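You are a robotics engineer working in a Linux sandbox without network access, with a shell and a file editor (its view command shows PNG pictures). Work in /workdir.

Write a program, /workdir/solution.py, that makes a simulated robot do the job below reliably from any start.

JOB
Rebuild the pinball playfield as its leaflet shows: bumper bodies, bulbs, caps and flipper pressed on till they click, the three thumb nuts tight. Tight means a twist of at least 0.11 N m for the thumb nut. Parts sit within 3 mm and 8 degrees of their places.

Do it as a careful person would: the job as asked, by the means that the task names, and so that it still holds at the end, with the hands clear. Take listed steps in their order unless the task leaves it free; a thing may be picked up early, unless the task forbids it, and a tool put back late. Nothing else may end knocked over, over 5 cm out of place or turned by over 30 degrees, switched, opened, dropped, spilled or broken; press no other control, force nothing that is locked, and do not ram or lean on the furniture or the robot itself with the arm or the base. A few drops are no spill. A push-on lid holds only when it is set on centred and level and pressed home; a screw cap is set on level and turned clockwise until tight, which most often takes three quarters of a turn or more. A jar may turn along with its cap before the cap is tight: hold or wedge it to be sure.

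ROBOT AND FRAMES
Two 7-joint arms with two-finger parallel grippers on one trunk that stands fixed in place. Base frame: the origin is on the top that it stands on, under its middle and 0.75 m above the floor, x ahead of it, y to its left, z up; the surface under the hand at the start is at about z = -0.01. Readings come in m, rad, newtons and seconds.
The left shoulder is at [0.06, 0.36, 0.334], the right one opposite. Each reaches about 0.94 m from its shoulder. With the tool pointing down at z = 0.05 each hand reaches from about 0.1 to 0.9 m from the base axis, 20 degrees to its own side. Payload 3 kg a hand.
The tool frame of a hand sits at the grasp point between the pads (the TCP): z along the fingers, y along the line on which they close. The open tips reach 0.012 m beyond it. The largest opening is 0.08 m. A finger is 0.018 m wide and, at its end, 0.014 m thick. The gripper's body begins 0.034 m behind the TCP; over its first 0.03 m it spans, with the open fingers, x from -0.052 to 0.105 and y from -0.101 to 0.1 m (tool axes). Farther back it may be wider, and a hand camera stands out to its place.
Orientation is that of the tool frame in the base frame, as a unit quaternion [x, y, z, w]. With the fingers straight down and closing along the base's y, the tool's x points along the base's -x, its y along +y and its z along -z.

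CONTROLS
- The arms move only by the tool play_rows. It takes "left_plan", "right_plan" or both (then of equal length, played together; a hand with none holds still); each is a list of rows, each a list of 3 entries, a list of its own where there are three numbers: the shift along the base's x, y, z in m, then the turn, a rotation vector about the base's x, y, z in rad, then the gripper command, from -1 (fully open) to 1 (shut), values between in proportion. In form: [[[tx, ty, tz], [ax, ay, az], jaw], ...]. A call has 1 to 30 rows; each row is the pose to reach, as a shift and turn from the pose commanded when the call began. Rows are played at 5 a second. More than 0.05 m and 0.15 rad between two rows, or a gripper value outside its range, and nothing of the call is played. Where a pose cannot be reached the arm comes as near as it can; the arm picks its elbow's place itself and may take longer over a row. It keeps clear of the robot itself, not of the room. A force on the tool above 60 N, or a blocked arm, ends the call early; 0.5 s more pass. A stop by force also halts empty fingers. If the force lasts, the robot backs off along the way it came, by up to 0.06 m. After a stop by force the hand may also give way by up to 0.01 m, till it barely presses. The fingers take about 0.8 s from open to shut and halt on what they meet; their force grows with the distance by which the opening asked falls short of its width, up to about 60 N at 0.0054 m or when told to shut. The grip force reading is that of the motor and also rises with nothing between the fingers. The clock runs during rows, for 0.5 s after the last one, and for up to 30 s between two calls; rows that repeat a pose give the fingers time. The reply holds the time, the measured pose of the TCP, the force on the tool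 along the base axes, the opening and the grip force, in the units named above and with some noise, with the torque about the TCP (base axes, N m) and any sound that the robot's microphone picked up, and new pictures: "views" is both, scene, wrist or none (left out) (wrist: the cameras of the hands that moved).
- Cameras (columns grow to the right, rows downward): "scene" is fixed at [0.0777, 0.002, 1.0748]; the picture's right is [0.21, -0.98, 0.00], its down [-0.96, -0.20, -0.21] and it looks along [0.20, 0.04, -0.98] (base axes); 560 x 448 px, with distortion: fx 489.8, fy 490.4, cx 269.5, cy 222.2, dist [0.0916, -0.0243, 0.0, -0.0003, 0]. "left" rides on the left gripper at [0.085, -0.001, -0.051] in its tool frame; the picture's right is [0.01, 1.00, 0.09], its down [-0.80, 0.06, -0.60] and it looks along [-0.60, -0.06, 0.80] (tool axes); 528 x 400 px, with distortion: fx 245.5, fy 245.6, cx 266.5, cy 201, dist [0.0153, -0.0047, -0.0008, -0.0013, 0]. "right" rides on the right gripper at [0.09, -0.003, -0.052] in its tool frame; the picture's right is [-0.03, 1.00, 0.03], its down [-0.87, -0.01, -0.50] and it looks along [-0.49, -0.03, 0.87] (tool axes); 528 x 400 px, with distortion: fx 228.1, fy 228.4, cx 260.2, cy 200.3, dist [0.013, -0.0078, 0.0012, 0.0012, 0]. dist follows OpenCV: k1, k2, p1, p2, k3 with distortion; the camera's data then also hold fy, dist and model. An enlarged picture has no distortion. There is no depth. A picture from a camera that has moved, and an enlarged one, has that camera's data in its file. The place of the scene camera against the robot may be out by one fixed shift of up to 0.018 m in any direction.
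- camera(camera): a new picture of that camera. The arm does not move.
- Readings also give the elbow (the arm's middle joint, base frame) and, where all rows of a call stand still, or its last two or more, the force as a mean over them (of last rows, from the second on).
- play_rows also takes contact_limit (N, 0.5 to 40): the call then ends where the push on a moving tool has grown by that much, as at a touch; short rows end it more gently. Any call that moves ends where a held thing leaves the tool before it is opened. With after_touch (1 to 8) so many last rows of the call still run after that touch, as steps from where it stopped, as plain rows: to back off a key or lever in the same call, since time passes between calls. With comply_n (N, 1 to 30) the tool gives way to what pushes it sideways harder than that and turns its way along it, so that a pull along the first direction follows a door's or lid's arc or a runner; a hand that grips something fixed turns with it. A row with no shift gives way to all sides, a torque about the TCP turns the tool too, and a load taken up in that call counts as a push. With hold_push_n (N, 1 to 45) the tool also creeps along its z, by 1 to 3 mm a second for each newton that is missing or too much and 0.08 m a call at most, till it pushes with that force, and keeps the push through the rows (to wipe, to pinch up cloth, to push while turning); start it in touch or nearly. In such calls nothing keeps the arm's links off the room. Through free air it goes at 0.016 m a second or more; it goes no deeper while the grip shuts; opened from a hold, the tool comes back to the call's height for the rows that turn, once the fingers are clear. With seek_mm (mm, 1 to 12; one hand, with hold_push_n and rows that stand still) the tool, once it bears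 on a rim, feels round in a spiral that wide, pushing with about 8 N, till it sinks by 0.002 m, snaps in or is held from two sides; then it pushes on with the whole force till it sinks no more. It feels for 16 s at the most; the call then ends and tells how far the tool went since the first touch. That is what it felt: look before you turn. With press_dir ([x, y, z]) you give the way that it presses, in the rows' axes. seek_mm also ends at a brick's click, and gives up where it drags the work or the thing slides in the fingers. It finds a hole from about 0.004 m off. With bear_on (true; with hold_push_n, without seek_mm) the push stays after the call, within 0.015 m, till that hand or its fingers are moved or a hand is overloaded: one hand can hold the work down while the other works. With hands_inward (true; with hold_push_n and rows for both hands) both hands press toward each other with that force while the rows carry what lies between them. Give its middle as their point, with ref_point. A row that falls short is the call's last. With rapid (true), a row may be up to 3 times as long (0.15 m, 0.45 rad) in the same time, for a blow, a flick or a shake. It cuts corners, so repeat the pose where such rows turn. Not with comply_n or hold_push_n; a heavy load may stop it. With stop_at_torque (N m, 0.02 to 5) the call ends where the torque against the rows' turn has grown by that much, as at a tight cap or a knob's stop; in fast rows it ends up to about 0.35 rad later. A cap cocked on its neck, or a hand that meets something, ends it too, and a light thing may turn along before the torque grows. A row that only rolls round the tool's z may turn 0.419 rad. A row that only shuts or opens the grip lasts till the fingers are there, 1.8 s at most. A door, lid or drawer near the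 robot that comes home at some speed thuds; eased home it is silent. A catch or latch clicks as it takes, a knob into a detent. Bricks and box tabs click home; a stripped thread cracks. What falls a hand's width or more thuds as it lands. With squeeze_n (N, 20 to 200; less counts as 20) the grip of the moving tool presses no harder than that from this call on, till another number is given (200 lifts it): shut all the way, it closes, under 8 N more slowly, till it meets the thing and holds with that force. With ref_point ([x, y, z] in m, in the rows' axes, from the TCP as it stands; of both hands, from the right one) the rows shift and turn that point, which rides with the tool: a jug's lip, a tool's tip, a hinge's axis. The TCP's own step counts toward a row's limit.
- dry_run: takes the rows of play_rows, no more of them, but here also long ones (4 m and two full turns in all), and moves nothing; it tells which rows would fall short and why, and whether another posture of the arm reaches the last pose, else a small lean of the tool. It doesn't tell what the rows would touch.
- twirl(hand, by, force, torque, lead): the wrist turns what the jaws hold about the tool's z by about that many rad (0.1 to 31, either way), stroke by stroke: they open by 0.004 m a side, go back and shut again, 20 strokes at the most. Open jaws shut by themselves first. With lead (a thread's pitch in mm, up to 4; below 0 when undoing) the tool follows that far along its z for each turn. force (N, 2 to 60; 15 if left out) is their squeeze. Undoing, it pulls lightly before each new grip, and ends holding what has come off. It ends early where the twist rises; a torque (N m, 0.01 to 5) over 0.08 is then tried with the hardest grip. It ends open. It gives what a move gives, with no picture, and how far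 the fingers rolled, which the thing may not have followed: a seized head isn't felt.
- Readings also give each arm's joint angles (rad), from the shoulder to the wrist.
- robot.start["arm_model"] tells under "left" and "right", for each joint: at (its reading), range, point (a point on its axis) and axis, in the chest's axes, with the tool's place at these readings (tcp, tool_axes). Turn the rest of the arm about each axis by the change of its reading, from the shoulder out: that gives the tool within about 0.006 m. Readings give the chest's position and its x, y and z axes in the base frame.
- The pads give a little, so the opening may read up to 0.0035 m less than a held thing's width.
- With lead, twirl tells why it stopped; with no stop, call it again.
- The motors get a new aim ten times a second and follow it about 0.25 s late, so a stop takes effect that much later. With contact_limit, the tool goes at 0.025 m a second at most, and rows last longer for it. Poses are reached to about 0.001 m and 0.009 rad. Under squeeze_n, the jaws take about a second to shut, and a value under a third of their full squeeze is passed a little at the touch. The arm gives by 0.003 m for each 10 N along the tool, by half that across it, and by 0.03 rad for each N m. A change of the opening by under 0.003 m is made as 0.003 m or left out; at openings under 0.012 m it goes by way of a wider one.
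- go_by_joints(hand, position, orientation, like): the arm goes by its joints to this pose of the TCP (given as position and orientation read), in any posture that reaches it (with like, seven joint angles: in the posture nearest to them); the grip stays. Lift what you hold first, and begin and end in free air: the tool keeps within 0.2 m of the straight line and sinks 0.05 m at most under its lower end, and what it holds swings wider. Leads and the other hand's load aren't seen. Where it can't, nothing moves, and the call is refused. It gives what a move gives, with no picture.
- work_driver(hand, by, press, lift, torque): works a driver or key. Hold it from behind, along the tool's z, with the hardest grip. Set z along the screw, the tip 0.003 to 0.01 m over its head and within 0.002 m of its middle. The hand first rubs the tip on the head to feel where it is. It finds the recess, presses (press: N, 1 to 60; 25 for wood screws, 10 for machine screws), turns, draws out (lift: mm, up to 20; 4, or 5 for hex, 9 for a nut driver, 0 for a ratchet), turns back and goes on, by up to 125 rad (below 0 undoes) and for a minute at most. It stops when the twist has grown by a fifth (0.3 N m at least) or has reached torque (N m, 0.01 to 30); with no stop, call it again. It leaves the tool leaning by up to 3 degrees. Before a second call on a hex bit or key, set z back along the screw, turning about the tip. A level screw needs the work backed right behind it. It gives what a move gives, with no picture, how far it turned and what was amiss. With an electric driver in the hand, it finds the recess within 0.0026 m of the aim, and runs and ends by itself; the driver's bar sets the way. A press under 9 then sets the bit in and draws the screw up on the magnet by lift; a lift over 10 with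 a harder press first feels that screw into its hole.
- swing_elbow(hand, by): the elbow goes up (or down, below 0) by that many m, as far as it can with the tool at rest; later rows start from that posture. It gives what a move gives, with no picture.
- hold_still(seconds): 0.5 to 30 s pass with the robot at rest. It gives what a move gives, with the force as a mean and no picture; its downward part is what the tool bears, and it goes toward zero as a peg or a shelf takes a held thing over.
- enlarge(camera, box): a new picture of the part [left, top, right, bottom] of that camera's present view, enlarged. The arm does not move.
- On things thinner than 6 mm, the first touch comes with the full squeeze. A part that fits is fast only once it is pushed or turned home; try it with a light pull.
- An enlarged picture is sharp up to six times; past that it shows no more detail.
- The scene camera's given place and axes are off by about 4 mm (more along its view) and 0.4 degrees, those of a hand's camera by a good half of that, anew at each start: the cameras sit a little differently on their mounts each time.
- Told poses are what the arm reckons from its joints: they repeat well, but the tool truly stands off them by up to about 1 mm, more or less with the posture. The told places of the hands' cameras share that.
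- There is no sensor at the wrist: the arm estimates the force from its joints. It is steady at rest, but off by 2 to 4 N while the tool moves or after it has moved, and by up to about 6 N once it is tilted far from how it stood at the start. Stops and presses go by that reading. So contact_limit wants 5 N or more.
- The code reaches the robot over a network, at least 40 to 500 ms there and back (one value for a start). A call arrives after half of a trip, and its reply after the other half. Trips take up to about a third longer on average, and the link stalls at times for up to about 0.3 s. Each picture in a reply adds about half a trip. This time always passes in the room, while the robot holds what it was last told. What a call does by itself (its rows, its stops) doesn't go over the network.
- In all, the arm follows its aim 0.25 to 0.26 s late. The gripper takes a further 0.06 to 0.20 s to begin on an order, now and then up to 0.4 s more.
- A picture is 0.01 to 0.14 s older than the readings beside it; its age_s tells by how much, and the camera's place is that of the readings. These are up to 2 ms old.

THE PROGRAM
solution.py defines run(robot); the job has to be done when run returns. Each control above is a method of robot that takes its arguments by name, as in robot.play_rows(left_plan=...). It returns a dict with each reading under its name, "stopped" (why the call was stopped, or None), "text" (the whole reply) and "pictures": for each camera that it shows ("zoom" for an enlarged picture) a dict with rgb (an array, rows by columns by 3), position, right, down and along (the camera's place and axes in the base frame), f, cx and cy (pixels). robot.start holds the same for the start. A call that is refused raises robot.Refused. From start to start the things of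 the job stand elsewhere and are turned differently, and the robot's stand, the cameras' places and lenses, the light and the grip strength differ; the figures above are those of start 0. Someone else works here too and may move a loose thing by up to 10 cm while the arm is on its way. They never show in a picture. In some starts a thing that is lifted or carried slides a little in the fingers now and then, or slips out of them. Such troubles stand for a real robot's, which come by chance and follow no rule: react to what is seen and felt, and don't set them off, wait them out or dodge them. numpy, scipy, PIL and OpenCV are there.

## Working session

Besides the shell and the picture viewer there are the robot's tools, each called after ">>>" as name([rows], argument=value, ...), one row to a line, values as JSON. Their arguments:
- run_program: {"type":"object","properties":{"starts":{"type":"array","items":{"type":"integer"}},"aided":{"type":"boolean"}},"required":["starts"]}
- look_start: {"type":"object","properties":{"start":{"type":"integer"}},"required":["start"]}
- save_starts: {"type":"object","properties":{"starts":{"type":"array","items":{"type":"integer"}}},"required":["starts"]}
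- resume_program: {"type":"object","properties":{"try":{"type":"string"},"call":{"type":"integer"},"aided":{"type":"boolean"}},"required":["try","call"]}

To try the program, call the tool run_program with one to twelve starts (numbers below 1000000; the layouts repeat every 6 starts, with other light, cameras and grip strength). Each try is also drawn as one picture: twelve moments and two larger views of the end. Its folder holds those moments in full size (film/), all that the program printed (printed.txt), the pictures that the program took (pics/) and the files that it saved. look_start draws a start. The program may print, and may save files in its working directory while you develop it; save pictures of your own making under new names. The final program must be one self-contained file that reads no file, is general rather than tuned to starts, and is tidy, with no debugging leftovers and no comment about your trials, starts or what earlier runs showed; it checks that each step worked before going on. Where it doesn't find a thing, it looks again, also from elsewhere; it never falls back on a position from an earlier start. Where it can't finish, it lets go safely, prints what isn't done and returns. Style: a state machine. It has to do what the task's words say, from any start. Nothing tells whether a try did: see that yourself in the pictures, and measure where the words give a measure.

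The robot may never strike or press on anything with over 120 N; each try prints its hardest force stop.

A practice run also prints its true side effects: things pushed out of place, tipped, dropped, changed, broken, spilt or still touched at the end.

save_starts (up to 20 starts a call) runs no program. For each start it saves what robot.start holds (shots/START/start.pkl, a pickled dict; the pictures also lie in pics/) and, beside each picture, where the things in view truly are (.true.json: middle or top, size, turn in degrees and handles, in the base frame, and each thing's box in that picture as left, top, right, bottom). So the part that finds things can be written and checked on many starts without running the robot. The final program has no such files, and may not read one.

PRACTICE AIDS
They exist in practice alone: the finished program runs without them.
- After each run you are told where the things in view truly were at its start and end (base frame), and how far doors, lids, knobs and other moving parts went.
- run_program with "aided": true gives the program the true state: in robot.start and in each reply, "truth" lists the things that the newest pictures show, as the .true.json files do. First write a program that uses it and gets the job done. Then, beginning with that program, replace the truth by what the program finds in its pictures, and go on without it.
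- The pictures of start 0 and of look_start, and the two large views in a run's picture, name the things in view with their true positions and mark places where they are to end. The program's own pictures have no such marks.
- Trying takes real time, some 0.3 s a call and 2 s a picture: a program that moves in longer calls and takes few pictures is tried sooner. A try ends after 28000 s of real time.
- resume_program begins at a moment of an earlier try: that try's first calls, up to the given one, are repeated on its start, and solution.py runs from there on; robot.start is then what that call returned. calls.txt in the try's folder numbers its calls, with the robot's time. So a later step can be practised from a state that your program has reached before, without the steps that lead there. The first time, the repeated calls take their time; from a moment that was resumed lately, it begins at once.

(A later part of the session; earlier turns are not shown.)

```bash
cd /workdir && cat src/e_scene.py src/f_plan.py
```

```text
# ---------------------------------------------------------------------------
# What is known of the table
# ---------------------------------------------------------------------------

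@dataclass(eq=False)
class Thing:
    name: str
    shape: Shape
    pose: np.ndarray
    colour: str = ""
    loose: bool = False

    @property
    def centre(self):
        return apply(self.pose, self.shape.centre)


class Terrain:
    """Height maps of the things, each grown sideways by a margin: the hand has to stay above them."""

    MARGINS = {1: 8.0, 3: 3.0, 6: 1.0, 12: 0.0}     # margin: what it costs to have no more than that
    CORNER, CELLS = np.array([-100, -750]), (1500, 1100)

    def __init__(self, scene, things):
        self.scene = scene
        heights = np.full(self.CELLS, scene.table, np.float32)
        faces = np.vstack([apply(thing.pose, thing.shape.triangles) for thing in things])
        faces = faces[np.cross(faces[:, 1] - faces[:, 0], faces[:, 2] - faces[:, 0])[:, 2] > 0.01]
        tops, corners = faces[..., 2].max(1), np.round(faces[..., :2] - self.CORNER).astype(np.int32)
        for i in np.argsort(tops):
            cv2.fillConvexPoly(heights, corners[i], float(tops[i]))
        for centre, radius in [((0, 0), 55)] + [(arm.shoulder[:2], 75) for arm in scene.arms]:
            cv2.circle(heights, tuple(int(c) for c in centre - self.CORNER), radius, 400.0, -1)
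        self.maps, last = {}, 0
        for margin in self.MARGINS:
            disc = cv2.getStructuringElement(cv2.MORPH_ELLIPSE, (2 * (margin - last) + 1,) * 2)
            heights = self.maps[margin] = cv2.dilate(heights, disc)
            last = margin

    def ground(self, points, margin):
        cols, rows = np.round(points[:, :2] - self.CORNER).astype(int).T
        return self.maps[margin][rows.clip(0, self.CELLS[0] - 1), cols.clip(0, self.CELLS[1] - 1)]

    def depth(self, points, margin, hollow=False):
        """How far the deepest of the points lies under the terrain; with hollow, they may be under the playfield."""
        ground = self.ground(points, margin)
        if hollow:
            ground[self.scene.in_hollow(points, margin)] = self.scene.table
        return (ground - points[:, 2]).max()

    def hand_depth(self, arm, tool, opening, margin, hollow=False):
        finger = arm.finger_points + (0, opening / 2, 0)
        return max(self.depth(apply(tool, np.r_[finger, finger * (1, -1, 1)]), margin, hollow),
                   self.depth(apply(tool, arm.body_points), margin) + 1 + margin / 2)

    def tightness(self, arm, tool, opening, hollow=False):
        """A cost that grows as the hand has less room and is infinite where it has none."""
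        for margin in sorted(self.MARGINS, reverse=True):
            if self.hand_depth(arm, tool, opening, margin, hollow) <= 0:
                return self.MARGINS[margin]
        return np.inf


class Scene:
    def __init__(self, board, scale, arms):
        self.scale, self.arms = scale, arms
        self.board = Thing("playfield", Shape(*playfield(), scale), board)
        self.table = board[2, 3] - BOARD_HEIGHT * scale
        self.cruise = board[2, 3] + 71 * scale + 20         # over the finished bumpers
        self.shapes = {name: Shape(kind.solids, kind.marks, scale) for name, kind in KINDS.items()}
        self.things = [self.board]
        self.pick_up_places = []                            # on the table; free once their parts are taken
        self._terrains = {}

    def on_board(self, at, board=None):
        """The pose of a nominal place in the playfield's frame."""
        return (self.board.pose if board is None else board) @ pose(*(self.scale * np.array(at, float)))

    def slots(self, name):
        """The poses in which the tray holds this sort of part."""
        return [self.on_board(slot, self.named("tray")[0].pose) for slot in TRAY_SLOTS.get(name, ())]

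    def named(self, name):
        return [thing for thing in self.things if thing.name == name]

    def spares(self, step):
        """The loose parts that will do for a step; one that is on its seat already rules out the others."""
        parts = [thing for thing in self.named(step.name) if thing.loose and thing.colour == step.colour]
        return [part for part in parts if norm((part.pose - self.on_board(step.seat))[:2, 3]) < 15] or parts

    def missing(self):
        """The (name, colour) of each sort of part of which too few are known."""
        wanted = [(step.name, step.colour) for step in LEAFLET_STEPS]
        known = [(thing.name, thing.colour) for thing in self.things]
        return [sort for sort in dict.fromkeys(wanted) if known.count(sort) < wanted.count(sort)]

    def blockers(self, but=None):
        return [(thing.shape, thing.pose) for thing in self.things if thing is not but]

    def terrain(self, *without):
        things = [thing for thing in self.things if thing not in without]
        key = b"".join(thing.pose.tobytes() for thing in things)
        if key not in self._terrains:
            self._terrains = dict(list(self._terrains.items())[-3:])
            self._terrains[key] = Terrain(self, things)
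        return self._terrains[key]

    def in_hollow(self, points, margin):
        """Which of the points lie in the room under the playfield or at its mouth, with a margin to spare."""
        (x, y, z), (width, depth, top) = apply(inv(self.board.pose), points).T, self.scale * np.array(HOLLOW)
        return (abs(x) < width - margin) & (abs(y) < depth + margin + 2) & (z < top - margin)

    def way_out(self, shape, frame):
        """The shift that takes a part well clear of the playfield's edge, if it lies at or under that."""
        corners = apply(frame, shape.corners)
        if not self.in_hollow(corners, 1).any():
            return np.zeros(3)
        y = apply(inv(self.board.pose), corners)[:, 1]
        return self.board.pose[:3, 1] * np.sign(y.mean()) * (self.scale * HOLLOW[1] + 12 - abs(y).min())

    def supports(self, spot):
        """Points on the one or two main levels round a spot."""
        around = np.vstack([circle(r, 0, *spot[:2], sides=12) for r in (6, 16)])
        levels, counts = np.unique(self.terrain().ground(around, 1).round(1), return_counts=True)
        return [np.r_[spot[:2], z] for z in levels[np.argsort(-counts)][:2]]

    def lying_poses(self, name, points, lie=ON_FOOT, lean=0):
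        """The poses of a part that lies on one of the points, level or leaning to any side."""
        spins = KINDS[name].period == ROUND
        level_on_end = lie in (ON_FOOT, ON_HEAD) and not lean
        leans = ((lean, 0), (-lean, 0), (0, lean), (0, -lean))[:1 if not lean else 2 if spins else 4]
        turns = [self.shapes[name].resting((0, 0, 0), pose(pitch=pitch, roll=roll), lie) for pitch, roll in leans]
        yaws = range(0, 360 if not level_on_end else 1 if spins else KINDS[name].period, 6)
        return [pose(*point, yaw_of(self.board.pose) + yaw) @ turn for point in points for turn in turns for yaw in yaws]

    def guided_poses(self, name, spot):
        """The poses near a spot in which a slot of the tray or a seat holds this sort of part."""
        seats = [self.on_board(step.seat) @ pose(z=share * KINDS[name].entry)
                 for step in LEAFLET_STEPS if step.name == name for share in (0, 0.5)]
        return [frame for frame in self.slots(name) + seats
                if norm((apply(frame, self.shapes[name].centre) - spot)[:2]) < 30]

    def settled(self, part, eye):
        """A part's measured pose; if it lies about flat on something, slid along the line of sight onto that."""
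        level = twist(np.r_[0, 0, 0, np.cross(part.pose[:3, 2], (0, 0, 1))], part.centre) @ part.pose
        depth = self.terrain(part).depth(apply(level, part.shape.points * (0.85, 0.85, 0)), 1)
        sight = eye - part.centre
        return pose(*(depth * sight / sight[2])) @ level if part.pose[2, 2] > 0.9986 and abs(depth) < 3 else part.pose

    def above(self, tool, load=None):
        """The tool pose raised till the hand and its load (points in its frame) can travel."""
        lowest = apply(tool, [(0, 0, TIP)] if load is None else np.r_[load, [(0, 0, TIP)]])[:, 2].min()
        return pose(z=max(0.0, self.cruise - lowest)) @ tool

    def route(self, arm, goal, part=None, load=None):
        """Straight up, then round the shoulder and over whatever is tall, to a goal in free air."""
        start, terrain = self.above(arm.tool, load), self.terrain(part)
        change = abs(arm.to_polar(goal) - arm.to_polar(start))
        knots = [start] + arm.arc(start, goal, int(max(len(line(start, goal)), change[3] / 7, change[1] / 4.5)) + 1)
        lifts = np.array([max(0.0, terrain.hand_depth(arm, knot, 80, 12) + 5) for knot in knots])
        apart = abs(np.subtract.outer(np.arange(len(knots)), np.arange(len(knots))))
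        lifts = (lifts.clip(0, 200) - 25 * (apart - 1).clip(0)).max(1)
        knots = [arm.tool] + [pose(z=lift) @ knot for lift, knot in zip(lifts, knots)] + [goal]
        return [frame for a, b in zip(knots, knots[1:]) for frame in line(a, b, 48.0)]


# ---------------------------------------------------------------------------
# Choosing a part, a hand and a grip
# ---------------------------------------------------------------------------

MOUNT, SET_DOWN, DRAG = "mount", "set down", "drag"

# Stances of the hand on a part: its pitch (above 0 the camera is raised) and its shift toward the camera
UPRIGHT = ((0, 0),)
LEANING = UPRIGHT + ((15, 0), (-15, 0), (30, 0), (-33, 0), (45, 0), (54, 0))
OFF_CENTRE = LEANING + ((15, -5), (-15, 5), (-25, 4), (-25, 7), (30, -4), (30, -7), (-33, 7), (40, -7), (54, -5))
TURNING_PITCHES = (0, 18, -18, 34, -34, 44, 50, -48, 60)       # on a part that has fallen over


@dataclass
class Plan:
    cost: float
    arm: Arm
    part: Thing
    hold: np.ndarray            # the tool's pose in the part's frame
    width: float
    opening: float
    pick: np.ndarray            # the tool's pose once it has come down to take the part
    goal: np.ndarray = None     # the pose that the part is brought to
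    action: str = MOUNT

    @property
    def load(self):
        return apply(inv(self.hold), self.part.shape.corners)


def by_cost(plans):
    return sorted((plan for plan in plans if plan.cost < np.inf), key=lambda plan: plan.cost)


def steep(pitch):
    return (pitch / 30) ** 2


class Planner:
    def __init__(self, scene, step, active, failures):
        self.scene, self.step, self.kind = scene, step, KINDS[step.name]
        self.active, self.failures = active, failures
        self._costs = {}

    def pose_cost(self, arm, tool, opening, part):
        """What it costs the arm to be at this pose, and its roll there."""
        key = arm.name, id(part), round(opening), (tool.round(2) + 0.0).tobytes()
        if key not in self._costs:
            cost = arm.strain(tool)
            if cost < np.inf:
                cost += self.scene.terrain(part).tightness(arm, tool, opening)
            self._costs[key] = cost, arm.to_polar(tool)[3]
        return self._costs[key]

    def holds(self, stances):
        """Each way to hold the part: the tool's pose in its frame, the width, and a cost."""
        for rank, grip in enumerate(self.kind.grips):
            x, y, z = self.scene.scale * np.array(grip.at)
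            for across, half, (pitch, shift) in itertools.product(grip.across, (-90, 90), stances):
                corner = max(z - 2, min(z, 1.2)) if pitch else z
                pad = 8 * np.cos(np.radians(pitch)) + 9 * abs(np.sin(np.radians(pitch)))
                hold = pose(x, y, corner + pad, across + half) @ DOWN @ pose(shift, pitch=pitch) @ pose(z=8 - TIP)
                off_axis = abs(wrap(across, 180)) / 90 if self.kind.period == 180 else 0
                yield hold, self.scene.scale * grip.width, abs(pitch) / 5 + abs(shift) + 2 * rank + off_axis

    def fallen_holds(self, shape, frame):
        """The same for a fallen part: on its waist, with the finger tips off the ground now and once it is turned."""
        up = frame[2, :3]
        level = np.degrees(np.arctan2(up[1], up[0])) + 90
        shifts = np.array(list(itertools.product(range(-10, 11), (0,), np.arange(-16, -3, 0.5))))[:, None]
        for grip in self.kind.grips:
            waist = self.scene.scale * np.linspace(*[(*grip.at[:2], z) for z in self.kind.waist], 20)
            ways = grip.across[::3]
            if up[2] > -0.9:
                ways = [level] if min(abs(wrap(across - level, 180)) for across in grip.across) < 10 else []
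            for across, half, pitch in itertools.product(ways, (-90, 90), TURNING_PITCHES):
                side = pose(*waist.mean(0), across + half)
                tool = side @ pose(pitch=np.degrees(np.arctan2(up @ side[:3, 0], up[2]))) @ DOWN @ pose(pitch=pitch)
                tips = apply(tool, shifts + [(-9, 0, TIP), (9, 0, TIP)])
                on_pad = (abs(apply(inv(tool), waist) - shifts - (0, 0, 4)) < (8.8, 1, 7.8)).all(2).mean(1)
                now, on_side = ((shape.corners @ down).max() - (tips @ down).max(1)
                                for down in (-up, side[:3, 0] * np.sign(side[:3, 0] @ tool[:3, 2])))
                later = on_side if up[2] < -0.9 else tips[..., 2].min(1)
                bites = [on_pad * (now > a) * (later > b) - norm(shifts[:, 0] + (0, 0, 4), axis=1) / 200
                         for a, b in ((0.8, -20), (0.8, 0.8), (9, 0.8), (0.8, 6))]
                for i in {bite.argmax() for bite in bites if bite.max() > 0.2}:
                    yield tool @ pose(*shifts[i, 0]), self.scene.scale * grip.width, 7 - 3 * on_pad[i] + steep(pitch)
        for half in (0, 180) if abs(up[2]) < 0.15 else ():      # or by its ends, to lay it where there is more room
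            tool = pose(*shape.centre, level - 90) @ pose(pitch=90) @ pose(yaw=90 + half) @ DOWN
            reach = apply(inv(tool), shape.corners)[:, 2].max()
            yield tool @ pose(z=reach - 1.5 - TIP), np.ptp(shape.corners[:, 2]), 12

    def doubt(self, arm, part, tool):
        """A cost for being like a plan that has failed."""
        return sum(2 + 6 * (norm(turn_between(tool, plan.pick)) < 0.5)
                   for plan in self.failures if plan.arm is arm and plan.part is part)

    def picks(self, part, frame, stances):
        holds = self.fallen_holds(part.shape, frame) if fallen(frame) else self.holds(stances)
        way_out, terrain = self.scene.way_out(part.shape, frame), self.scene.terrain(part)
        for arm, (hold, width, cost) in itertools.product(self.scene.arms, holds):
            tool, openings = frame @ hold, {min(width + 13, 80): 0, width + 6: 1.5}
            if way_out.any() and abs(way_out @ tool[:3, 1]) < 0.6 * norm(way_out):    # come down outside, and slide in
                for opening in openings:
                    openings[opening] += terrain.tightness(arm, tool, opening, hollow=True)
                slide = np.cross(tool[:3, 1], (0, 0, 1))
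                tool = pose(*(slide * (way_out @ way_out) / (slide @ way_out))) @ tool
            room, opening = min((self.pose_cost(arm, tool, opening, part)[0] + extra, opening)
                                for opening, extra in openings.items())
            x, _, z = apply(inv(hold), part.shape.points).T
            if room < np.inf and not ((abs(x) < 30) & (z < 2 - PALM)).any():
                eye = apply(pose(z=25) @ tool, arm.mount[:3, 3])
                unseen = hidden(apply(frame, part.shape.corners[::5]), eye, self.scene.blockers(part)[:3]).mean()
                swing = abs(arm.to_polar(tool)[3] - arm.to_polar(arm.tool)[3]) / 300 + 0.5 * (arm is not self.active)
                cost += room + 3 * unseen + swing + self.doubt(arm, part, tool)
                yield Plan(cost, arm, part, hold, width, opening, tool)

    def best_goal(self, plan, goals, action):
        """The plan with the best of these (pose, cost) pairs as its goal."""
        first = plan.arm.to_polar(plan.pick)[3]
        best = replace(plan, cost=np.inf)
        _, y, z = (np.array([goal[2, :3] for goal, _ in goals]).reshape(-1, 3) @ plan.hold[:3, :3]).T
        for goal, extra in itertools.compress(goals, (z < -0.25) & (abs(y) < 0.3)):
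            cost, roll = self.pose_cost(plan.arm, goal @ plan.hold, plan.width + 6, plan.part)
            cost += plan.cost + extra + abs(roll - first) / 200
            if fallen(plan.part.pose):
                cost += steep(np.degrees(np.arcsin(goal[2, :3] @ plan.hold[:3, 0])))
            if cost < best.cost:
                best = replace(plan, cost=cost, goal=goal, action=action)
        return best

    @cached_property
    def seats(self):
        return [(self.scene.on_board(self.step.seat) @ pose(yaw=yaw), 0) for yaw in range(0, 360, self.kind.period)]

    def is_seated(self, part, height):
        """Whether the part is on its seat already, or at most that high over it."""
        return any(norm(turn_between(part.pose, seat)) < 0.14 and norm((part.pose - seat)[:2, 3]) < 2.5
                   and abs((part.pose - seat)[2, 3]) < height for seat, _ in self.seats)

    def mountings(self, part, frame, stances):
        if fallen(frame) and part.name not in TRAY_SLOTS:
            return []
        stances = UPRIGHT if part.name == "nut" else stances       # a nut is turned about the tool's axis
        return by_cost(self.best_goal(pick, self.seats, MOUNT) for pick in self.picks(part, frame, stances))

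    def spots(self, part):
        spare, edge = ([self.scene.on_board((*spot, 0))[:3, 3] for spot in room] for room in (SPARE_ROOM, EDGE_ROOM))
        return spare + edge + self.scene.pick_up_places if fallen(part.pose) else spare

    def rests(self, part):
        """The poses in which the part can be stood, each with a cost of mounting it from there."""
        scene, period = self.scene, self.kind.period
        frames = scene.slots(part.name) or [part.shape.resting(spot, pose(yaw=yaw_of(scene.board.pose) + yaw))
                                            for spot in self.spots(part) for yaw in range(0, period, 45)]
        rests = []
        for frame in frames:
            if scene.terrain(part).depth(apply(frame, part.shape.points * (1, 1, 0)), 3) < 1:
                for plan in self.mountings(part, frame, UPRIGHT)[:1]:
                    rests += [(frame @ pose(yaw=turn), 5 + plan.cost / 2) for turn in range(0, 360, period)]
        return rests

    def side_rests(self, part):
        """The poses in which the part can be laid on its side, each with a cost of going on from there."""
        upright, on_head, rests = self.rests(part), part.pose[2, 2] < -0.9, []
        lies = [lie for lie in self.kind.lies if lie != ON_HEAD]
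        for spot, lie, yaw in itertools.product(self.spots(part), lies, range(0, 360, 90)):
            frame = part.shape.resting(spot, pose(yaw=yaw_of(self.scene.board.pose) + yaw), lie)
            if self.scene.terrain(part).depth(apply(frame, part.shape.points), 6) < 1:
                cost = min((plan.cost for plan in self.onward(part, frame, upright)), default=50 if on_head else None)
                rests += [(frame @ pose(yaw=turn), 10 + cost) for turn in range(0, 360, self.kind.period) if cost]
        return rests

    def set_downs(self, part, frame, rests):
        plans = (self.best_goal(pick, rests, SET_DOWN) for pick in by_cost(self.picks(part, frame, OFF_CENTRE)))
        return list(itertools.islice((plan for plan in plans if plan.cost < np.inf), 40))

    def put_aside(self, plan):
        """The plan changed to stand the held part somewhere; it leans as it is let go if the hand needs that."""
        shape, goals = plan.part.shape, []
        for (rest, cost), lean in itertools.product(self.rests(plan.part), 0.12 * np.arange(-5, 6)):
            frame = rest @ twist(np.r_[0, 0, 0, lean * plan.hold[:3, 1]], shape.centre)
            lift = apply(rest, shape.corners)[:, 2].min() - apply(frame, shape.corners)[:, 2].min()
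            goals.append((pose(z=lift) @ frame, cost + 70 * abs(lean)))
        return self.best_goal(plan, goals, SET_DOWN)

    def onward(self, part, frame, rests):
        """The plans that take the part from this pose to its seat or to one of the rests."""
        return by_cost(self.mountings(part, frame, LEANING) + self.set_downs(part, frame, rests))

    def drags(self, part):
        """Plans that slide a part that no grip reaches into the open, under the finger tips."""
        scene = self.scene
        fixed = scene.terrain(*(thing for thing in scene.things if thing.loose))
        outline = apply(part.pose, part.shape.points)
        top = apply(part.pose, (*part.shape.points[:, :2].mean(0), part.shape.top))
        for way in range(0, 360, 45):
            heading, cost = apply(pose(yaw=yaw_of(scene.board.pose) + way), (1, 0, 0)), 10
            for distance in range(15, 151, 15):
                if fixed.depth(outline + distance * heading, 1) > 5:
                    break
                cost += 0.3 + 2 * (scene.terrain(part).depth(outline + distance * heading, 1) > 5)
                goal = pose(*(distance * heading)) @ part.pose
                short = pose(*(goal[:3, 3] - 10 * heading)[:2], scene.table, yaw_of(goal))
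                later = min((plan.cost for plan in self.mountings(part, short, UPRIGHT)), default=np.inf)
                for arm, yaw in itertools.product(scene.arms, range(0, 360, 30)) if later < np.inf else ():
                    tool = pose(*top[:2], top[2] + TIP, yaw_of(scene.board.pose) + yaw) @ DOWN
                    room = max(self.pose_cost(arm, pose(*(gone * heading)) @ tool, 0, part)[0]
                               for gone in range(0, distance + 1, 15))
                    yield Plan(cost + later + room + self.doubt(arm, part, tool),
                               arm, part, inv(part.pose) @ tool, 0, 0, tool, goal, DRAG)

    def plans(self):
        """The plans worth a dry run, best first."""
        parts = self.scene.spares(self.step)
        plain = by_cost(plan for part in parts for plan in self.mountings(part, part.pose, UPRIGHT))
        yield from self.varied([plan for plan in plain if plan.cost < 4], 10)
        harder = by_cost(plan for part in parts for plan in self.onward(part, part.pose, self.rests(part)))
        yield from self.varied(harder, 50)
        for part in parts:
            if fallen(part.pose):
                yield from self.varied(by_cost(self.set_downs(part, part.pose, self.side_rests(part))), 20)
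            elif part.name not in TRAY_SLOTS:
                yield from self.varied(by_cost(self.drags(part)), 20)

    @staticmethod
    def varied(plans, most):
        """Leave out the plans that differ little from a better one."""
        kept = []
        for plan in plans:
            if len(kept) < most and not any(plan.arm is other.arm and plan.part is other.part
                                            and norm(turn_between(plan.pick, other.pick)) < 0.17 for other in kept):
                kept.append(plan)
                yield plan

    def pressing_pose(self, arm, part, opening):
        """The easiest upright pose of the tool with the finger tips on top of a part."""
        def cost(tool):
            room, roll = self.pose_cost(arm, tool, opening, part)
            return room + abs(roll - arm.to_polar(arm.tool)[3]) / 200

        top = apply(part.pose, (0, 0, part.shape.top + TIP))
        return min((pose(*top, yaw_of(arm.tool @ DOWN) + turn) @ DOWN for turn in range(0, 360, 15)), key=cost)

    def in_reach(self, plan):
        arm, above = plan.arm, self.scene.above
        start, place, lifted = above(arm.tool), plan.goal @ plan.hold, above(plan.pick, plan.load)
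        return arm.can_follow([start] + arm.arc(start, above(plan.pick), 6) + [plan.pick, lifted]
                              + arm.arc(lifted, above(place, plan.load), 6) + [place])
```

```bash
cd /workdir && sed -n 1,380p src/g_job.py
```

```text
# ---------------------------------------------------------------------------
# The state machine: each state is a method that returns the next state
# ---------------------------------------------------------------------------

ON_TABLE = (5, 5, 0.7, 0.5, 0.5, 8)         # spreads for fit_shape
IN_SLOT = (3, 3, 0.4, 0.5, 0.5, 0.3)
ASKEW = (5, 5, 6, 8, 8, 8)
NEAR_ZONES = ((-240, 170), (-250, -20), (-150, -190), (80, -190), (270, -110), (260, 70))
FAR_ZONES = ((0, 0), (0, 140), (-400, 150), (-400, -60), (-300, -220), (0, -260), (230, -260), (430, -120),
             (430, 100))
SURE = 0.7
TRIES = 12                  # at one step
NUT_TORQUE = 0.16           # N m
NUT_LEAD = 1.0


class Job:
    def __init__(self, robot):
        self.sounds = []            # what was heard since the part was set into its seat
        self.arms = self.left, self.right = [Arm(robot, name, self.sounds) for name in ("left", "right")]
        self.arm = None             # the arm at work; the other one is parked
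        self.scene = None
        self.steps = list(LEAFLET_STEPS)
        self.tries = 0
        self.plan = None
        self.failures = []          # the plans that have failed at this step
        self.in_hand = None         # the held part's pose in the tool frame
        self.lost = []              # the parts that are no longer where they were
        self.sights = []            # the points looked at from above, each with the direction to the camera
        self.goal = None            # where the held part is to go, as seen from close by

    @property
    def step(self):
        return self.steps[0]

    @property
    def kind(self):
        return KINDS[self.step.name]

    @property
    def clicked(self):
        """A click says that the part is home, a pop that it has come off again."""
        return bool(self.sounds) and self.sounds[-1] != "pop"

    def run(self):
        state = self.find_playfield
        while state:
            try:
                state = state()
            except Trouble as trouble:
                print(f"{state.__name__}: {trouble}")
                self.tries += 1
                if state == self.finish:
                    state = self.report
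                else:
                    state = self.recover if self.tries < TRIES + 3 else self.finish

    # Moving about

    def travel(self, goal):
        arm = self.arm
        if self.scene is None:
            knots = [arm.tool] + arm.arc(arm.tool, goal, 8)
            path = [frame for a, b in zip(knots, knots[1:]) for frame in line(a, b)]
        elif self.in_hand is None:
            path = self.scene.route(arm, goal)
        else:
            path = self.scene.route(arm, goal, self.plan.part, apply(self.in_hand, self.plan.part.shape.corners))
        arm.play(path)
        self.check_grip()
        if norm(arm.tool[:3, 3] - goal[:3, 3]) > 15 or norm(turn_between(arm.tool, goal)) > 0.1:
            raise Trouble(f"the {arm.name} hand did not arrive ({arm.stopped})")

    def park(self):
        self.travel(self.arm.home)
        if abs(self.arm.joints[2]) > 0.6:
            self.arm.unwind()

    def use(self, arm):
        if self.arm not in (None, arm):
            self.park()
        self.arm = arm

    def view_from_above(self, point, distance, again=False):
        """Bring a camera over a point; with again, from another side than last time. Tells whether it could."""
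        last = [way for spot, way in self.sights if again and norm(spot - point) < 40][-1:]
        options = []
        for arm, roll, tilt in itertools.product(self.arms, range(-135, 136, 45), (12, -15)):
            tool = arm.aimed(point, distance, roll, tilt)
            way = unit(apply(tool, arm.mount[:3, 3]) - point)
            if tool[2, 3] > self.scene.cruise + TIP:
                cost = arm.strain(tool) + 3 * self.scene.terrain().tightness(arm, pose(z=-15) @ tool, 80)
                cost += abs(arm.side * roll - arm.to_polar(arm.tool)[3]) / 100 + 2 * (arm is not self.arm) + (tilt < 0)
                options.append((cost + sum(15 * max(0, 0.6 - norm(way - other)) for other in last), arm, tool, way))
        for cost, arm, tool, way in sorted(options, key=lambda option: option[0])[:6]:
            if cost < np.inf:
                self.use(arm)
                if arm.can_follow(arm.arc(self.scene.above(arm.tool), tool, 6)):
                    arm.set_opening(80)
                    self.travel(tool)
                    self.sights.append((point, way))
                    return True
        return False

    # Finding things

    def best_fit(self, shape, view, guesses, reach, spread, but=None, least=0.7, **options):
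        blockers = self.arm.fingers() + (self.scene.blockers(but) if self.scene else [])
        starts = search_shape(shape, view, guesses, reach, blockers if reach < 10 else (), **options)
        fits = [fit_shape(shape, [view], start, spread, max(1.5, shape.radius / 20), blockers, least=least)
                for start in starts]
        return max(fits, key=lambda fit: fit.support, default=Fit(guesses[0]))

    def find_playfield(self):
        for self.arm in self.arms:
            self.arm.move(pose(min(0, 470 - self.arm.tool[0, 3]), 0, max(0, 380 - self.arm.tool[2, 3])) @ self.arm.tool)
        self.arm = self.left
        shape = Shape(*playfield())
        for arm, x, y in ((self.right, 400, 20), (self.right, 400, -160), (self.left, 400, 180), (self.left, 500, 0)):
            self.use(arm)
            self.travel(arm.aimed((x, y, 30), 400, 75, 5))
            view = arm.look((x, y, 30), 230)
            guesses = [pose(x, y, z, yaw) for z in (5, 30, 55) for yaw in range(0, 360, 5)]
            fit = self.best_fit(shape, view, guesses, 140, (10, 10, 30, 0.5, 0.5, 5))
            if fit.support > 0.6:
                self.scene = Scene(fit.pose, 1.0, self.arms)
                return self.measure_playfield
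        raise Trouble("the playfield is not in sight")

    def measure_playfield(self):
        """One picture can't tell size from distance: a second one from elsewhere does."""
        arm, board = self.arm, self.scene.board
        eye = apply(arm.tool, arm.mount[:3, 3])
        self.travel(arm.aimed(board.pose[:3, 3], 340, 75, -20))
        view = arm.look(board.pose[:3, 3], 150)
        options = []
        for scale in np.arange(0.85, 1.16, 0.03):
            guess = pose(*((scale - 1) * (board.pose[:3, 3] - eye))) @ board.pose
            fit = fit_shape(Shape(*playfield(), scale), [view], guess, (3, 3, 3, 0.5, 0.5, 0.5), 6, arm.fingers())
            options.append((fit.support - norm(fit.pose[:3, 3] - guess[:3, 3]) / 20, scale, fit))
        _, scale, fit = max(options, key=lambda option: option[0])
        if fit.support < 0.6:
            raise Trouble("the playfield was not seen a second time")
        self.scene = Scene(pose(*fit.pose[:3, 3], yaw_of(fit.pose)), scale, self.arms)
        return self.calibrate

    def calibrate(self):
        """Solve for both cameras' mounts and the playfield's pose and size, from views all round it."""
        scene, board = self.scene, self.scene.board
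        corners = scene.scale * rect(200, 160, 0)
        seen = []
        for arm in (self.arm, *(other for other in self.arms if other is not self.arm)):
            self.use(arm)
            for distance, roll, tilt in ((260, 130, -25), (200, 70, 0), (350, 10, 15), (250, -40, -25), (220, -110, 5)):
                tool = arm.aimed(board.pose[:3, 3], distance, roll, tilt)
                if arm.strain(tool) + scene.terrain().tightness(arm, pose(z=-15) @ tool, 80) > 8:
                    continue
                self.travel(tool)
                view = arm.look(board.pose[:3, 3], 125)
                fit = fit_shape(board.shape, [view], board.pose, (9, 9, 9, 2, 2, 2), 9, arm.fingers())
                fit = fit_shape(board.shape, [view], fit.pose, (9, 9, 9, 2, 2, 2), 2, arm.fingers())
                if fit.support > 0.6:
                    seen.append((arm, camera_pose(view.picture), apply(inv(view.camera) @ fit.pose, corners)))

        def unpack(x):
            mounts = {arm: twist(six * (1, 1, 1, 1e-3, 1e-3, 1e-3)) for arm, six in zip(self.arms, (x[5:11], x[11:]))}
            return pose(*x[:3]) @ board.pose @ pose(yaw=x[3]), 1 + x[4] / 100, mounts

        def misfit(x):
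            frame, size, mounts = unpack(x)
            gaps = [apply(camera @ mounts[arm], size * local) - apply(frame, size * corners)
                    for arm, camera, local in seen]
            return np.r_[np.ravel(gaps), x[5:] / 10]

        if any(sum(arm is other for other, _, _ in seen) < 3 for arm in self.arms):
            raise Trouble("too few views of the playfield to calibrate the cameras")
        solution = least_squares(misfit, np.zeros(17), loss="soft_l1", f_scale=0.5)
        frame, size, mounts = unpack(solution.x)
        for arm in self.arms:
            arm.correction = mounts[arm]
        self.scene = Scene(frame, scene.scale * size, self.arms)
        return self.find_leaflet

    def find_leaflet(self):
        scene, arm = self.scene, self.arm
        behind = scene.on_board((-50, 190, -BOARD_HEIGHT))
        guesses = [behind @ pose(yaw=yaw) for yaw in (0, -6, 6)]
        shapes = [Shape(LEAFLET, (), size) for size in np.arange(0.91, 1.16, 0.03)]
        for roll in (90, 60, 120):
            self.travel(arm.aimed(behind[:3, 3], 450, roll, -20))
            view = arm.look(behind[:3, 3], 1000)
            fits = {shape: self.best_fit(shape, view, guesses, 140, (30, 30, 1, 0.3, 0.3, 2)) for shape in shapes}
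            shape, fit = max(fits.items(), key=lambda item: item[1].support)
            if fit.support > 0.55:
                scene.things.append(Thing("leaflet", shape, fit.pose))
                return self.find_tray
        raise Trouble("the leaflet, which the hands have to keep clear of, was not found")

    def find_tray(self):
        scene = self.scene
        shape = Shape(TRAY, (), scene.scale)
        for again, zone in itertools.product((False, True), NEAR_ZONES[::-1]):
            spot = scene.on_board((*zone, -BOARD_HEIGHT))
            if self.view_from_above(spot[:3, 3], 340, again):
                guesses = [spot @ pose(yaw=yaw) for yaw in range(0, 360, 5)]
                view = self.arm.look(spot[:3, 3], 170)
                fit = self.best_fit(shape, view, guesses, 90, (10, 10, 0.3, 0.1, 0.1, 5), detail=55, keep=8)
                if fit.support > 0.4:
                    scene.things.append(Thing("tray", shape, pose(*fit.pose[:2, 3], scene.table, yaw_of(fit.pose))))
                    self.look_in_tray()
                    return self.survey
        raise Trouble("the tray was not found")

    def look_in_tray(self):
        scene = self.scene
        for name, colour in scene.missing():
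            for frame in scene.slots(name):
                if all(norm(thing.pose[:3, 3] - frame[:3, 3]) > 10 for thing in scene.named(name)):
                    part = Thing(name, scene.shapes[name], frame, colour, loose=True)
                    view = self.close_look(part, 9)
                    fit = self.best_fit(part.shape, view, [frame], 5, IN_SLOT, least=0.4)
                    if fit.support > 0.55:
                        self.note(replace(part, pose=fit.pose), view)

    def close_look(self, part, margin):
        return self.arm.look(part.centre, 1.2 * part.shape.radius + margin)

    def note(self, part, view):
        """Add a part to the scene, if it has its colour and is not known yet; tells whether it was added."""
        scene = self.scene
        new = all(norm(part.centre - other.centre) > 8 for other in scene.named(part.name))
        if new and colour_share(view, part.shape, part.pose, part.colour) > 0.15:
            scene.things.append(part)
            part.pose = scene.settled(part, view.eye)
        return part in scene.things

    def likely_spots(self, view, point, name, colour):
        """The places on the table round a point where the colours hint at such a part."""
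        scene, shape = self.scene, self.scene.shapes[name]
        radius = min(shape.radius, 25) * view.pixels_per_mm(point)
        pixels = likely_pixels(view, colour, radius, self.arm.fingers() + scene.blockers())[:8]
        for spot in (view.on_level(pixel, scene.table + max(0.7 * shape.top, 12)) for pixel in pixels):
            if norm(spot - point) < 230 and not hidden(spot[None], view.eye, scene.blockers())[0]:
                yield np.r_[spot[:2], scene.table]

    def identify(self, names, colour, spot):
        """Look closely at a spot, and note which of these parts stands there."""
        scene = self.scene
        parts = [Thing(name, scene.shapes[name], pose(*spot), colour, loose=True) for name in names]
        largest = max(parts, key=lambda part: part.shape.radius)
        reach = min(8 + 0.8 * largest.shape.radius, 32)
        view, fits = self.close_look(largest, 0.7 * reach + 4), {}
        for part in parts:
            guesses, spread = scene.lying_poses(part.name, [spot]), ON_TABLE
            if part.name == "shield":       # it lies on its stand, or half on it
                guesses += [pose(z=10) @ guess for guess in guesses] + scene.lying_poses(part.name, [spot], lean=10)
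                spread = ASKEW
            fits[part] = self.best_fit(part.shape, view, guesses, reach, spread)
        part, fit = max(fits.items(), key=lambda item: item[1].support)
        part.pose = fit.pose
        if fit.support > SURE and self.note(part, view):
            scene.pick_up_places.append(np.r_[part.centre[:2], scene.table])

    def look_over(self, point):
        """Search the table round a point for the parts that are missing."""
        def names(colour):
            return [name for name, other in self.scene.missing() if other == colour]

        view = self.arm.look(point, 160)
        for colour in dict.fromkeys(colour for _, colour in self.scene.missing()):
            for spot in self.likely_spots(view, point, names(colour)[0], colour):
                if names(colour):
                    self.identify(names(colour), colour, spot)

    def see_again(self, part, prior):
        """Measure a known part once more; tells whether it is still there, for all that can be seen."""
        askew = part.name == "shield"
        spread = (3, 3, 3, 4, 4, 5) if askew else (3, 3, 0.4, 0.5, 0.5, self.yaw_spread(part, 5))
        view = self.close_look(part, 8)
        fit = self.best_fit(part.shape, view, [prior], 5, spread, part, least=0.4)
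        if fit.support > 0.45:
            part.pose = fit.pose
            if askew:
                part.pose = self.scene.settled(part, view.eye)
            return True
        in_sight = view.outline(part.shape, prior, self.arm.fingers() + self.scene.blockers(part))[0]
        return len(in_sight) < 0.4 * len(part.shape.visible(prior, view.eye))

    @staticmethod
    def yaw_spread(part, spread):
        """From above, nothing shows how a round part that stands on end is turned."""
        is_round = KINDS[part.name].period == ROUND or (part.name == "ring" and not fallen(part.pose))
        return 0.01 if is_round and abs(part.pose[2, 2]) > 0.99 else spread

    def search(self, zones, wanted, look, again=False):
        spots = [self.scene.on_board((*zone, -BOARD_HEIGHT))[:3, 3] for zone in zones]
        while spots and wanted():
            spots.sort(key=lambda spot: -norm(spot[:2] - self.arm.tool[:2, 3]))
            spot = spots.pop()
            if self.view_from_above(spot, 330, again):
                look(spot)

    def survey(self):
        self.search(NEAR_ZONES, self.scene.missing, self.look_over)
        return self.choose

    def find_part(self):
        """Look for the step's part from other sides and farther out, and at last for one that has fallen over."""
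        def wanted():
            return not self.scene.spares(self.step)

        for again in (False, True):
            if wanted() and self.step.name in TRAY_SLOTS:
                if self.view_from_above(self.scene.named("tray")[0].centre, 300, again):
                    self.look_in_tray()
            self.search(NEAR_ZONES, wanted, self.look_over, True)
            self.search(FAR_ZONES, wanted, self.look_over, again)
        part = Thing(self.step.name, self.scene.shapes[self.step.name], pose(), self.step.colour, loose=True)
        self.search(NEAR_ZONES + FAR_ZONES, wanted, lambda spot: self.comb(part, spot, 0, []))
        if wanted():
            print(f"no {self.step.colour} {self.step.name} was found")
            return self.finish
        return self.choose

    # Finding a part that has fallen or was moved: it may lie any way up, and on anything

    def find_lost_part(self):
        part, dismissed = self.lost.pop(0), []
        spot = np.r_[part.centre[:2], self.scene.table]
        for again in (False, True, True):
            if self.view_from_above(spot, 330, again) and self.comb(part, spot, 130, dismissed):
                break
        return self.choose

    def comb(self, part, point, radius, dismissed):
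        """Try the likely spots and a grid round a point, then inspect the best; tells whether the part was found."""
        shifts = sorted(itertools.product(range(-160, 161, 40), repeat=2), key=norm)
        grid = [point + (*shift, 0) for shift in shifts if norm(shift) < radius]
        likely = self.likely_spots(self.arm.look(point, 200), point, part.name, part.colour)
        leads = []
        for spot in [*grid[:1], *likely, *grid[1:]]:
            support, lead = self.glance(part, spot)
            if support > 0.3 and all(norm(lead.centre - place) > 15 for place in dismissed):
                leads.append((support, lead))
                if support > 0.77:
                    break
        for _ in range(3):
            if leads:
                best = max(leads, key=lambda lead: lead[0])[1]
                if self.inspect(best):
                    return True
                dismissed.append(best.centre)
                leads = [lead for lead in leads if norm(lead[1].centre - best.centre) > 15]
        return False

    def glance(self, part, spot):
        """How well the part fits what lies near a spot, and the part as it would lie there."""
        scene, points, lies = self.scene, self.scene.supports(spot), (ON_FOOT, *KINDS[part.name].lies)
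        guesses = [frame for lie in lies for frame in scene.lying_poses(part.name, points, lie)]
        view = self.close_look(replace(part, pose=guesses[0]), 30)
        fit = self.best_fit(part.shape, view, guesses + scene.guided_poses(part.name, spot), 25, ASKEW, keep=6)
        coloured = colour_share(view, part.shape, fit.pose, part.colour) > 0.15
        return fit.support * coloured, replace(part, pose=fit.pose)

    def inspect(self, part):
        """Look from two sides, which tells whether the part is there, how it lies and how high."""
        scene, shape, points = self.scene, part.shape, self.scene.supports(part.centre)
        groups = [(scene.lying_poses(part.name, points, lie, lean), ASKEW if lean else ON_TABLE)
                  for lie in (ON_FOOT, *KINDS[part.name].lies) for lean in (0, 20)]
        groups += [(scene.guided_poses(part.name, part.centre), IN_SLOT), ([part.pose], ASKEW)]
        if not self.view_from_above(part.centre, 240):
            return False
        first = self.close_look(part, 25)
        guesses = [(self.best_fit(shape, first, frames, 20, spread), spread) for frames, spread in groups if frames]
        guesses.sort(key=lambda guess: -guess[0].support)
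        if guesses[0][0].support < 0.5 or not self.view_from_above(part.centre, 240, again=True):
            return False
        second, blockers = self.close_look(replace(part, pose=guesses[0][0].pose), 25), scene.blockers()
        fits = []
        for guess, spread in guesses[:6]:
```

```bash
cd /workdir && sed -n 380,722p src/g_job.py
```

```text
        for guess, spread in guesses[:6]:
            ray = unit(apply(guess.pose, shape.centre) - first.eye)
            along_ray = [pose(*(shift * ray)) @ guess.pose for shift in range(-36, 37, 2)]
            start = self.best_fit(shape, second, along_ray, 0.5, spread)
            frame = fit_shape(shape, [first, second], start.pose, (5, 5, 8, *spread[3:]), 2, blockers).pose
            support = np.mean([fit_shape(shape, [view], frame, (0.5,) * 6, 1, blockers, least=0.6).support
                               for view in (first, second)])
            fits.append(Fit(frame, support - 0.07 * (spread is ASKEW) - 0.02 * fallen(frame)))
        fit = max(fits, key=lambda fit: fit.support)
        return fit.support > 0.55 and self.note(replace(part, pose=fit.pose), first)

    def lose(self, part):
        if part in self.scene.things:
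            self.scene.things.remove(part)
            self.lost.append(part)

    # Taking a part

    def planner(self):
        return Planner(self.scene, self.step, self.arm, self.failures)

    def choose(self):
        self.plan = None
        if not self.steps or self.tries >= TRIES:
            return self.finish
        if self.lost:
            return self.find_lost_part
        if not self.scene.spares(self.step):
            return self.find_part
        planner = self.planner()
        for plan in planner.plans():
            self.use(plan.arm)
            if planner.in_reach(plan):
                self.plan = plan
                return self.approach
        self.park()
        for part in self.scene.spares(self.step):       # to be measured anew
            self.lose(part)
        self.tries += 3
        raise Trouble(f"no hand can take the {self.step.name}")

    def approach(self):
        """Come down over the part, looking at it twice on the way: it may have been moved."""
        arm, plan, part = self.arm, self.plan, self.plan.part
        expected = part.pose
        arm.set_opening(plan.opening)
        self.travel(self.scene.above(plan.pick))
        for clearance in (10, 3):
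            if not self.see_again(part, expected) or norm(part.pose[:3, 3] - expected[:3, 3]) > 4:
                raise Trouble(f"the {part.name} is not where it was")
            tool = part.pose @ inv(expected) @ plan.pick
            over = apply(part.pose, part.shape.corners)[:, 2].max() - (tool[2, 3] - TIP) + clearance
            if not arm.move(pose(z=over) @ tool, 12.0):
                raise Trouble(f"the hand was stopped over the {part.name} ({arm.stopped})")
        plan.pick = tool
        if part.name != "nut" and plan.action == MOUNT and self.planner().is_seated(part, 2.5):
            self.goal = plan.goal
            return self.press if self.kind.clicks else self.verify
        return self.drag if plan.action == DRAG else self.grip

    def drag(self):
        arm, plan = self.arm, self.plan
        arm.move(pose(z=-4) @ plan.pick, 3.0, contact_limit=6)
        arm.push(10)
        arm.move(pose(*(plan.goal - plan.part.pose)[:2, 3]) @ arm.tool, 3.0, hold_push_n=10)
        arm.ease_off()
        arm.rise(30, 10.0)
        plan.part.pose = plan.goal
        self.lose(plan.part)
        self.tries += 1
        return self.look_again

    def grip(self):
        arm, plan, part = self.arm, self.plan, self.plan.part
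        way_out = self.scene.way_out(part.shape, part.pose)
        if not arm.move(plan.pick, 5.0, contact_limit=9) and arm.tool[2, 3] > plan.pick[2, 3] + 2:
            raise Trouble(f"the fingers were stopped beside the {part.name}")
        arm.ease_off()
        if way_out.any():
            arm.move(part.pose @ plan.hold, 2.0, contact_limit=7)
        arm.set_opening(0)
        arm.stay(2, squeeze_n=200)
        self.in_hand = inv(arm.tool) @ part.pose
        self.in_hand[1, 3] = inv(plan.hold)[1, 3]
        plan.hold = inv(self.in_hand)
        if part.name == "nut" and plan.action == MOUNT and self.planner().is_seated(part, self.kind.entry + 1):
            self.goal = plan.goal
            return self.start_thread
        if way_out.any():
            arm.move(pose(*way_out[:2], 1.5) @ arm.tool, 2.0, contact_limit=15)
        if not (-7 < arm.width - plan.width < 2 and arm.rise(18, 5.0, contact_limit=40)):
            self.let_go()
            self.lose(part)
            raise Trouble(f"the fingers did not get the {part.name} free")
        arm.rise(max(0.0, -part.shape.corners[:, 2].min() - 10), 10.0)
        return self.carry

    def check_grip(self):
        if self.in_hand is not None and self.arm.width < min(self.plan.width - 7, 0.6 * self.plan.width):
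            self.plan.part.pose = self.arm.tool @ self.in_hand
            self.in_hand = None
            self.lose(self.plan.part)
            raise Trouble(f"the {self.step.name} has slipped out of the fingers")

    def carry(self):
        plan = self.plan
        self.check_grip()
        self.travel(self.scene.above(plan.goal @ plan.hold, plan.load))
        if not self.see_held_part():
            return self.set_down if plan.action == SET_DOWN else self.change_grip
        slide = self.in_hand @ plan.hold
        if norm(slide[:3, 3]) > 2 or norm(turn_between(pose(), slide)) > 0.07:
            plan.hold, plan.pick = inv(self.in_hand), self.arm.tool
            if plan.action == MOUNT:
                better = self.planner().best_goal(plan, self.planner().seats, MOUNT)
                if better.cost == np.inf or (plan.part.name == "nut" and norm(plan.hold[:2, 2]) > 0.07):
                    return self.change_grip
                self.plan = better
                return self.carry
        return self.align if plan.action == MOUNT else self.set_down

    def see_held_part(self):
        """Measure how the part sits between the fingers; tells whether that worked."""
        arm, shape = self.arm, self.plan.part.shape
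        to_hand, prior = inv(arm.tool @ DOWN), DOWN @ inv(self.plan.hold)
        view = arm.look(apply(arm.tool @ self.in_hand, shape.centre), 1.15 * shape.radius + 8)
        view = View(view.picture, to_hand @ view.camera)
        blockers = [(other, to_hand @ frame) for other, frame in arm.fingers() + self.scene.blockers(self.plan.part)]
        yaw = 0.01 if self.kind.period == ROUND else 3
        fits = [fit_shape(shape, [view], prior, (self.plan.width / 30, 0.5, 0.5, 1, 2, yaw), 1.5, blockers)]
        slid = [twist((0, 0, -drop, 0, pitch, 0)) @ prior
                for drop in (0, 3, 6, 10) for pitch in np.arange(-1, 1.1, 0.1)]
        fits += [fit_shape(shape, [view], start, (2, 1, 3, 2, 5, yaw), 1.5, blockers, least=0.4)
                 for start in search_shape(shape, view, slid, 5, blockers)]
        fit = max(fits, key=lambda fit: fit.support + 0.12 * (fit is fits[0]) - norm((fit.pose - prior)[:3, 3]) / 50)
        if fit.support > 0.45:
            self.in_hand = DOWN @ fit.pose
        return fit.support > 0.45

    def change_grip(self):
        plan = self.planner().put_aside(self.plan)
        if plan.cost == np.inf:
            raise Trouble(f"there is no room to set the {self.step.name} down")
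        self.plan = plan
        return self.carry

    def set_down(self):
        self.goal = self.plan.goal
        self.lower_to(12 - (0 if fallen(self.goal) else self.plan.part.shape.corners[:, 2].min()), 12.0)
        self.sink_in()
        self.let_go()
        if self.goal[2, 2] < 0.999:     # it may rock or roll
            self.lose(self.plan.part)
        self.tries += 1
        return self.choose

    def let_go(self):
        arm = self.arm
        arm.ease_off()
        self.plan.part.pose, self.in_hand = arm.tool @ self.in_hand, None
        arm.set_opening(max(self.plan.width + 5, arm.width + 6, 14))
        arm.stay(2)
        arm.rise(25, 12.0)

    # Mounting it

    def offset(self):
        """Where the held part is from its seat."""
        return (self.arm.tool @ self.in_hand - self.goal)[:3, 3]

    def see_seat(self):
        """Measure where the seat is from here: this cancels the errors of the arm and the camera."""
        scene, arm = self.scene, self.arm
        view = arm.look(scene.on_board((*self.step.seat[:2], 0))[:3, 3], 95)
        blockers = arm.fingers() + scene.blockers(scene.board)
        fit = fit_shape(scene.board.shape, [view], scene.board.pose, (1, 1, 1, 0.15, 0.15, 0.3), 2, blockers)
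        if fit.support < 0.45:
            raise Trouble("the playfield is not where it was")
        self.goal = fit.pose @ inv(scene.board.pose) @ self.plan.goal

    def lower_to(self, height, stride, **options):
        done = self.arm.move(pose(z=height) @ self.goal @ inv(self.in_hand), stride, **options)
        self.check_grip()
        return done

    def align(self):
        entry = self.kind.entry * self.scene.scale
        self.goal = self.plan.goal
        if not (self.lower_to(entry + 20, 12.0) and self.lower_to(entry + 8, 4.0, contact_limit=8)):
            raise Trouble("the hand was stopped over the seat")
        self.see_held_part()
        self.see_seat()
        for height in (4, 2):
            self.lower_to(entry + height, 2.0)
        return self.start_thread if self.step.name == "nut" else self.insert

    def feel_down(self):
        """Lower the part till it meets something; slowly where its seat is near."""
        for height, stride in ((5, 2.5), (-2, 1.0)):
            if not self.arm.rise(min(0.0, height - self.offset()[2]), stride, contact_limit=8):
                break
        self.arm.push(12)
        self.check_grip()

    def sink_in(self):
        """Lower the part along its guide; where it catches, feel round for the way in."""
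        for _ in range(4):
            self.feel_down()
            height = self.offset()[2]
            if height < (3.5 if self.kind.clicks else 2):
                return
            self.arm.push(12, seek_mm=2.5)
            if norm(self.offset()[:2]) > 3 or self.offset()[2] > height - 1.5:
                break
        raise Trouble(f"the {self.step.name} stopped {self.offset()[2]:.0f} mm above its place")

    def insert(self):
        self.sounds.clear()
        self.sink_in()
        self.let_go()
        return self.press if self.kind.clicks else self.verify

    def press(self):
        """Press the part home with the finger tips: in the grip it may slide before it clicks."""
        arm, opening = self.arm, self.kind.hollow * self.scene.scale
        self.plan.part.pose = self.goal
        tool = self.planner().pressing_pose(arm, self.plan.part, opening)
        self.travel(self.scene.above(tool))
        arm.set_opening(opening)
        arm.stay(1)
        arm.move(pose(z=8) @ tool, 10.0)
        heard = len(self.sounds)
        arm.move(pose(z=-3) @ tool, 1.5, contact_limit=6)
        arm.push(12)
        if arm.tool[2, 3] < tool[2, 3] + 5:
            for force in (28,) if self.sounds and "pop" not in self.sounds else (28, 45):
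                if len(self.sounds) == heard:
                    arm.push(force, lean=0.22)
            if not self.clicked:
                arm.rise(-GIVE * 10, 0.7)
        arm.ease_off()
        arm.rise(20, 10.0)
        arm.set_opening(self.plan.width + 15)
        arm.stay(1)
        if not self.clicked:
            raise Trouble(f"the {self.step.name} did not click")
        return self.verify

    def start_thread(self):
        self.arm.rise(-self.offset()[2], 1.5, contact_limit=6)
        self.arm.push(5)
        self.check_grip()
        if self.offset()[2] > self.kind.entry * self.scene.scale + 2:
            raise Trouble("the nut did not get down to its stud")
        self.plan.part.pose, self.in_hand = self.arm.tool @ self.in_hand, None
        return self.tighten

    def tighten(self):
        """Run the nut down. The hand wanders as it twirls, so it is set right again every two turns."""
        arm, plan = self.arm, self.plan
        wrist, (x, y, z) = arm.joints[6], arm.tool[:3, 3]
        lowest = (self.goal @ plan.hold)[2, 3]
        for _ in range(8):
            arm.call("twirl", hand=arm.name, by=4 * np.pi, force=20, torque=NUT_TORQUE, lead=NUT_LEAD)
            tight = "twist" in str(arm.stopped)
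            z = max(lowest, z - NUT_LEAD * float(arm.reply.get("fingers rolled", 0)) / (2 * np.pi))
            arm.set_opening(plan.width + 9)
            if tight:
                break
            arm.move(pose(x, y, z, yaw_of(arm.tool @ DOWN)) @ DOWN, 1.0)
        plan.part.pose = pose(z=z - lowest) @ self.goal
        arm.rise(25, 12.0)
        arm.turn_wrist(wrist)
        if not tight:
            raise Trouble("the nut did not come tight")
        return self.verify

    def verify(self):
        part = self.plan.part
        part.pose = self.goal
        view = self.close_look(part, 8)
        spread = (0.7, 0.7, 3, 2, 2, self.yaw_spread(part, 3))
        blockers = self.arm.fingers() + self.scene.blockers(part)
        rocks = part.name == "ring"         # on its two rods, till the body that follows it centres it
        leans = (0, -0.05, 0.05, -0.1, 0.1) if rocks else (0,)
        guesses = [self.goal @ twist((0, 0, 0, lean, 0, 0), (0, 0, -30)) for lean in leans]
        fits = [fit_shape(part.shape, [view], guess, spread, reach, blockers)
                for guess in guesses for reach in (1.5, 3)]
        fit = max(fits, key=lambda fit: fit.support)
        error = (fit.pose - self.goal)[:3, 3]
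        if fit.support < 0.45 or norm(error[:2]) > (5 if rocks else 2.5) or abs(error[2]) > 2.5:
            self.lose(part)
            raise Trouble(f"the {part.name} is not in its seat")
        part.pose, part.loose = self.plan.goal, False
        self.steps.pop(0)
        self.tries, self.failures = 0, []
        self.sounds.clear()
        return self.choose

    # Trouble and the end

    def recover(self):
        if self.scene is None or not self.scene.named("tray"):
            self.scene = None
            return self.find_playfield
        self.arm.ease_off()
        if self.plan:
            self.failures.append(self.plan)
        jammed = "out of reach" in str(self.arm.stopped)
        self.arm.move(self.scene.above(self.arm.tool, None if self.in_hand is None else self.plan.load), 8.0)
        if jammed:
            self.arm.unwind()
        if self.in_hand is None:
            return self.look_again if self.plan else self.choose
        return self.change_grip if sum(plan is self.plan for plan in self.failures) > 1 else self.carry

    def look_again(self):
        """See whether the part and those round it are still there."""
        scene, part = self.scene, self.plan.part
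        spot = np.r_[part.centre[:2], scene.table]
        near = [thing for thing in scene.things if thing.loose and norm((thing.centre - spot)[:2]) < 120]
        if not self.view_from_above(spot, 330):
            self.lose(part)
            return self.choose
        for thing in near:
            if not self.see_again(thing, thing.pose):
                self.lose(thing)
        return self.choose

    def finish(self):
        if self.in_hand is not None:
            self.arm.rise(self.scene.table - self.arm.tool[2, 3], 5.0, contact_limit=7)
            self.let_go()
        self.park()
        return self.report

    def report(self):
        for step in self.steps:
            print(f"not done: {step}")


def run(robot):
    Job(robot).run()
```

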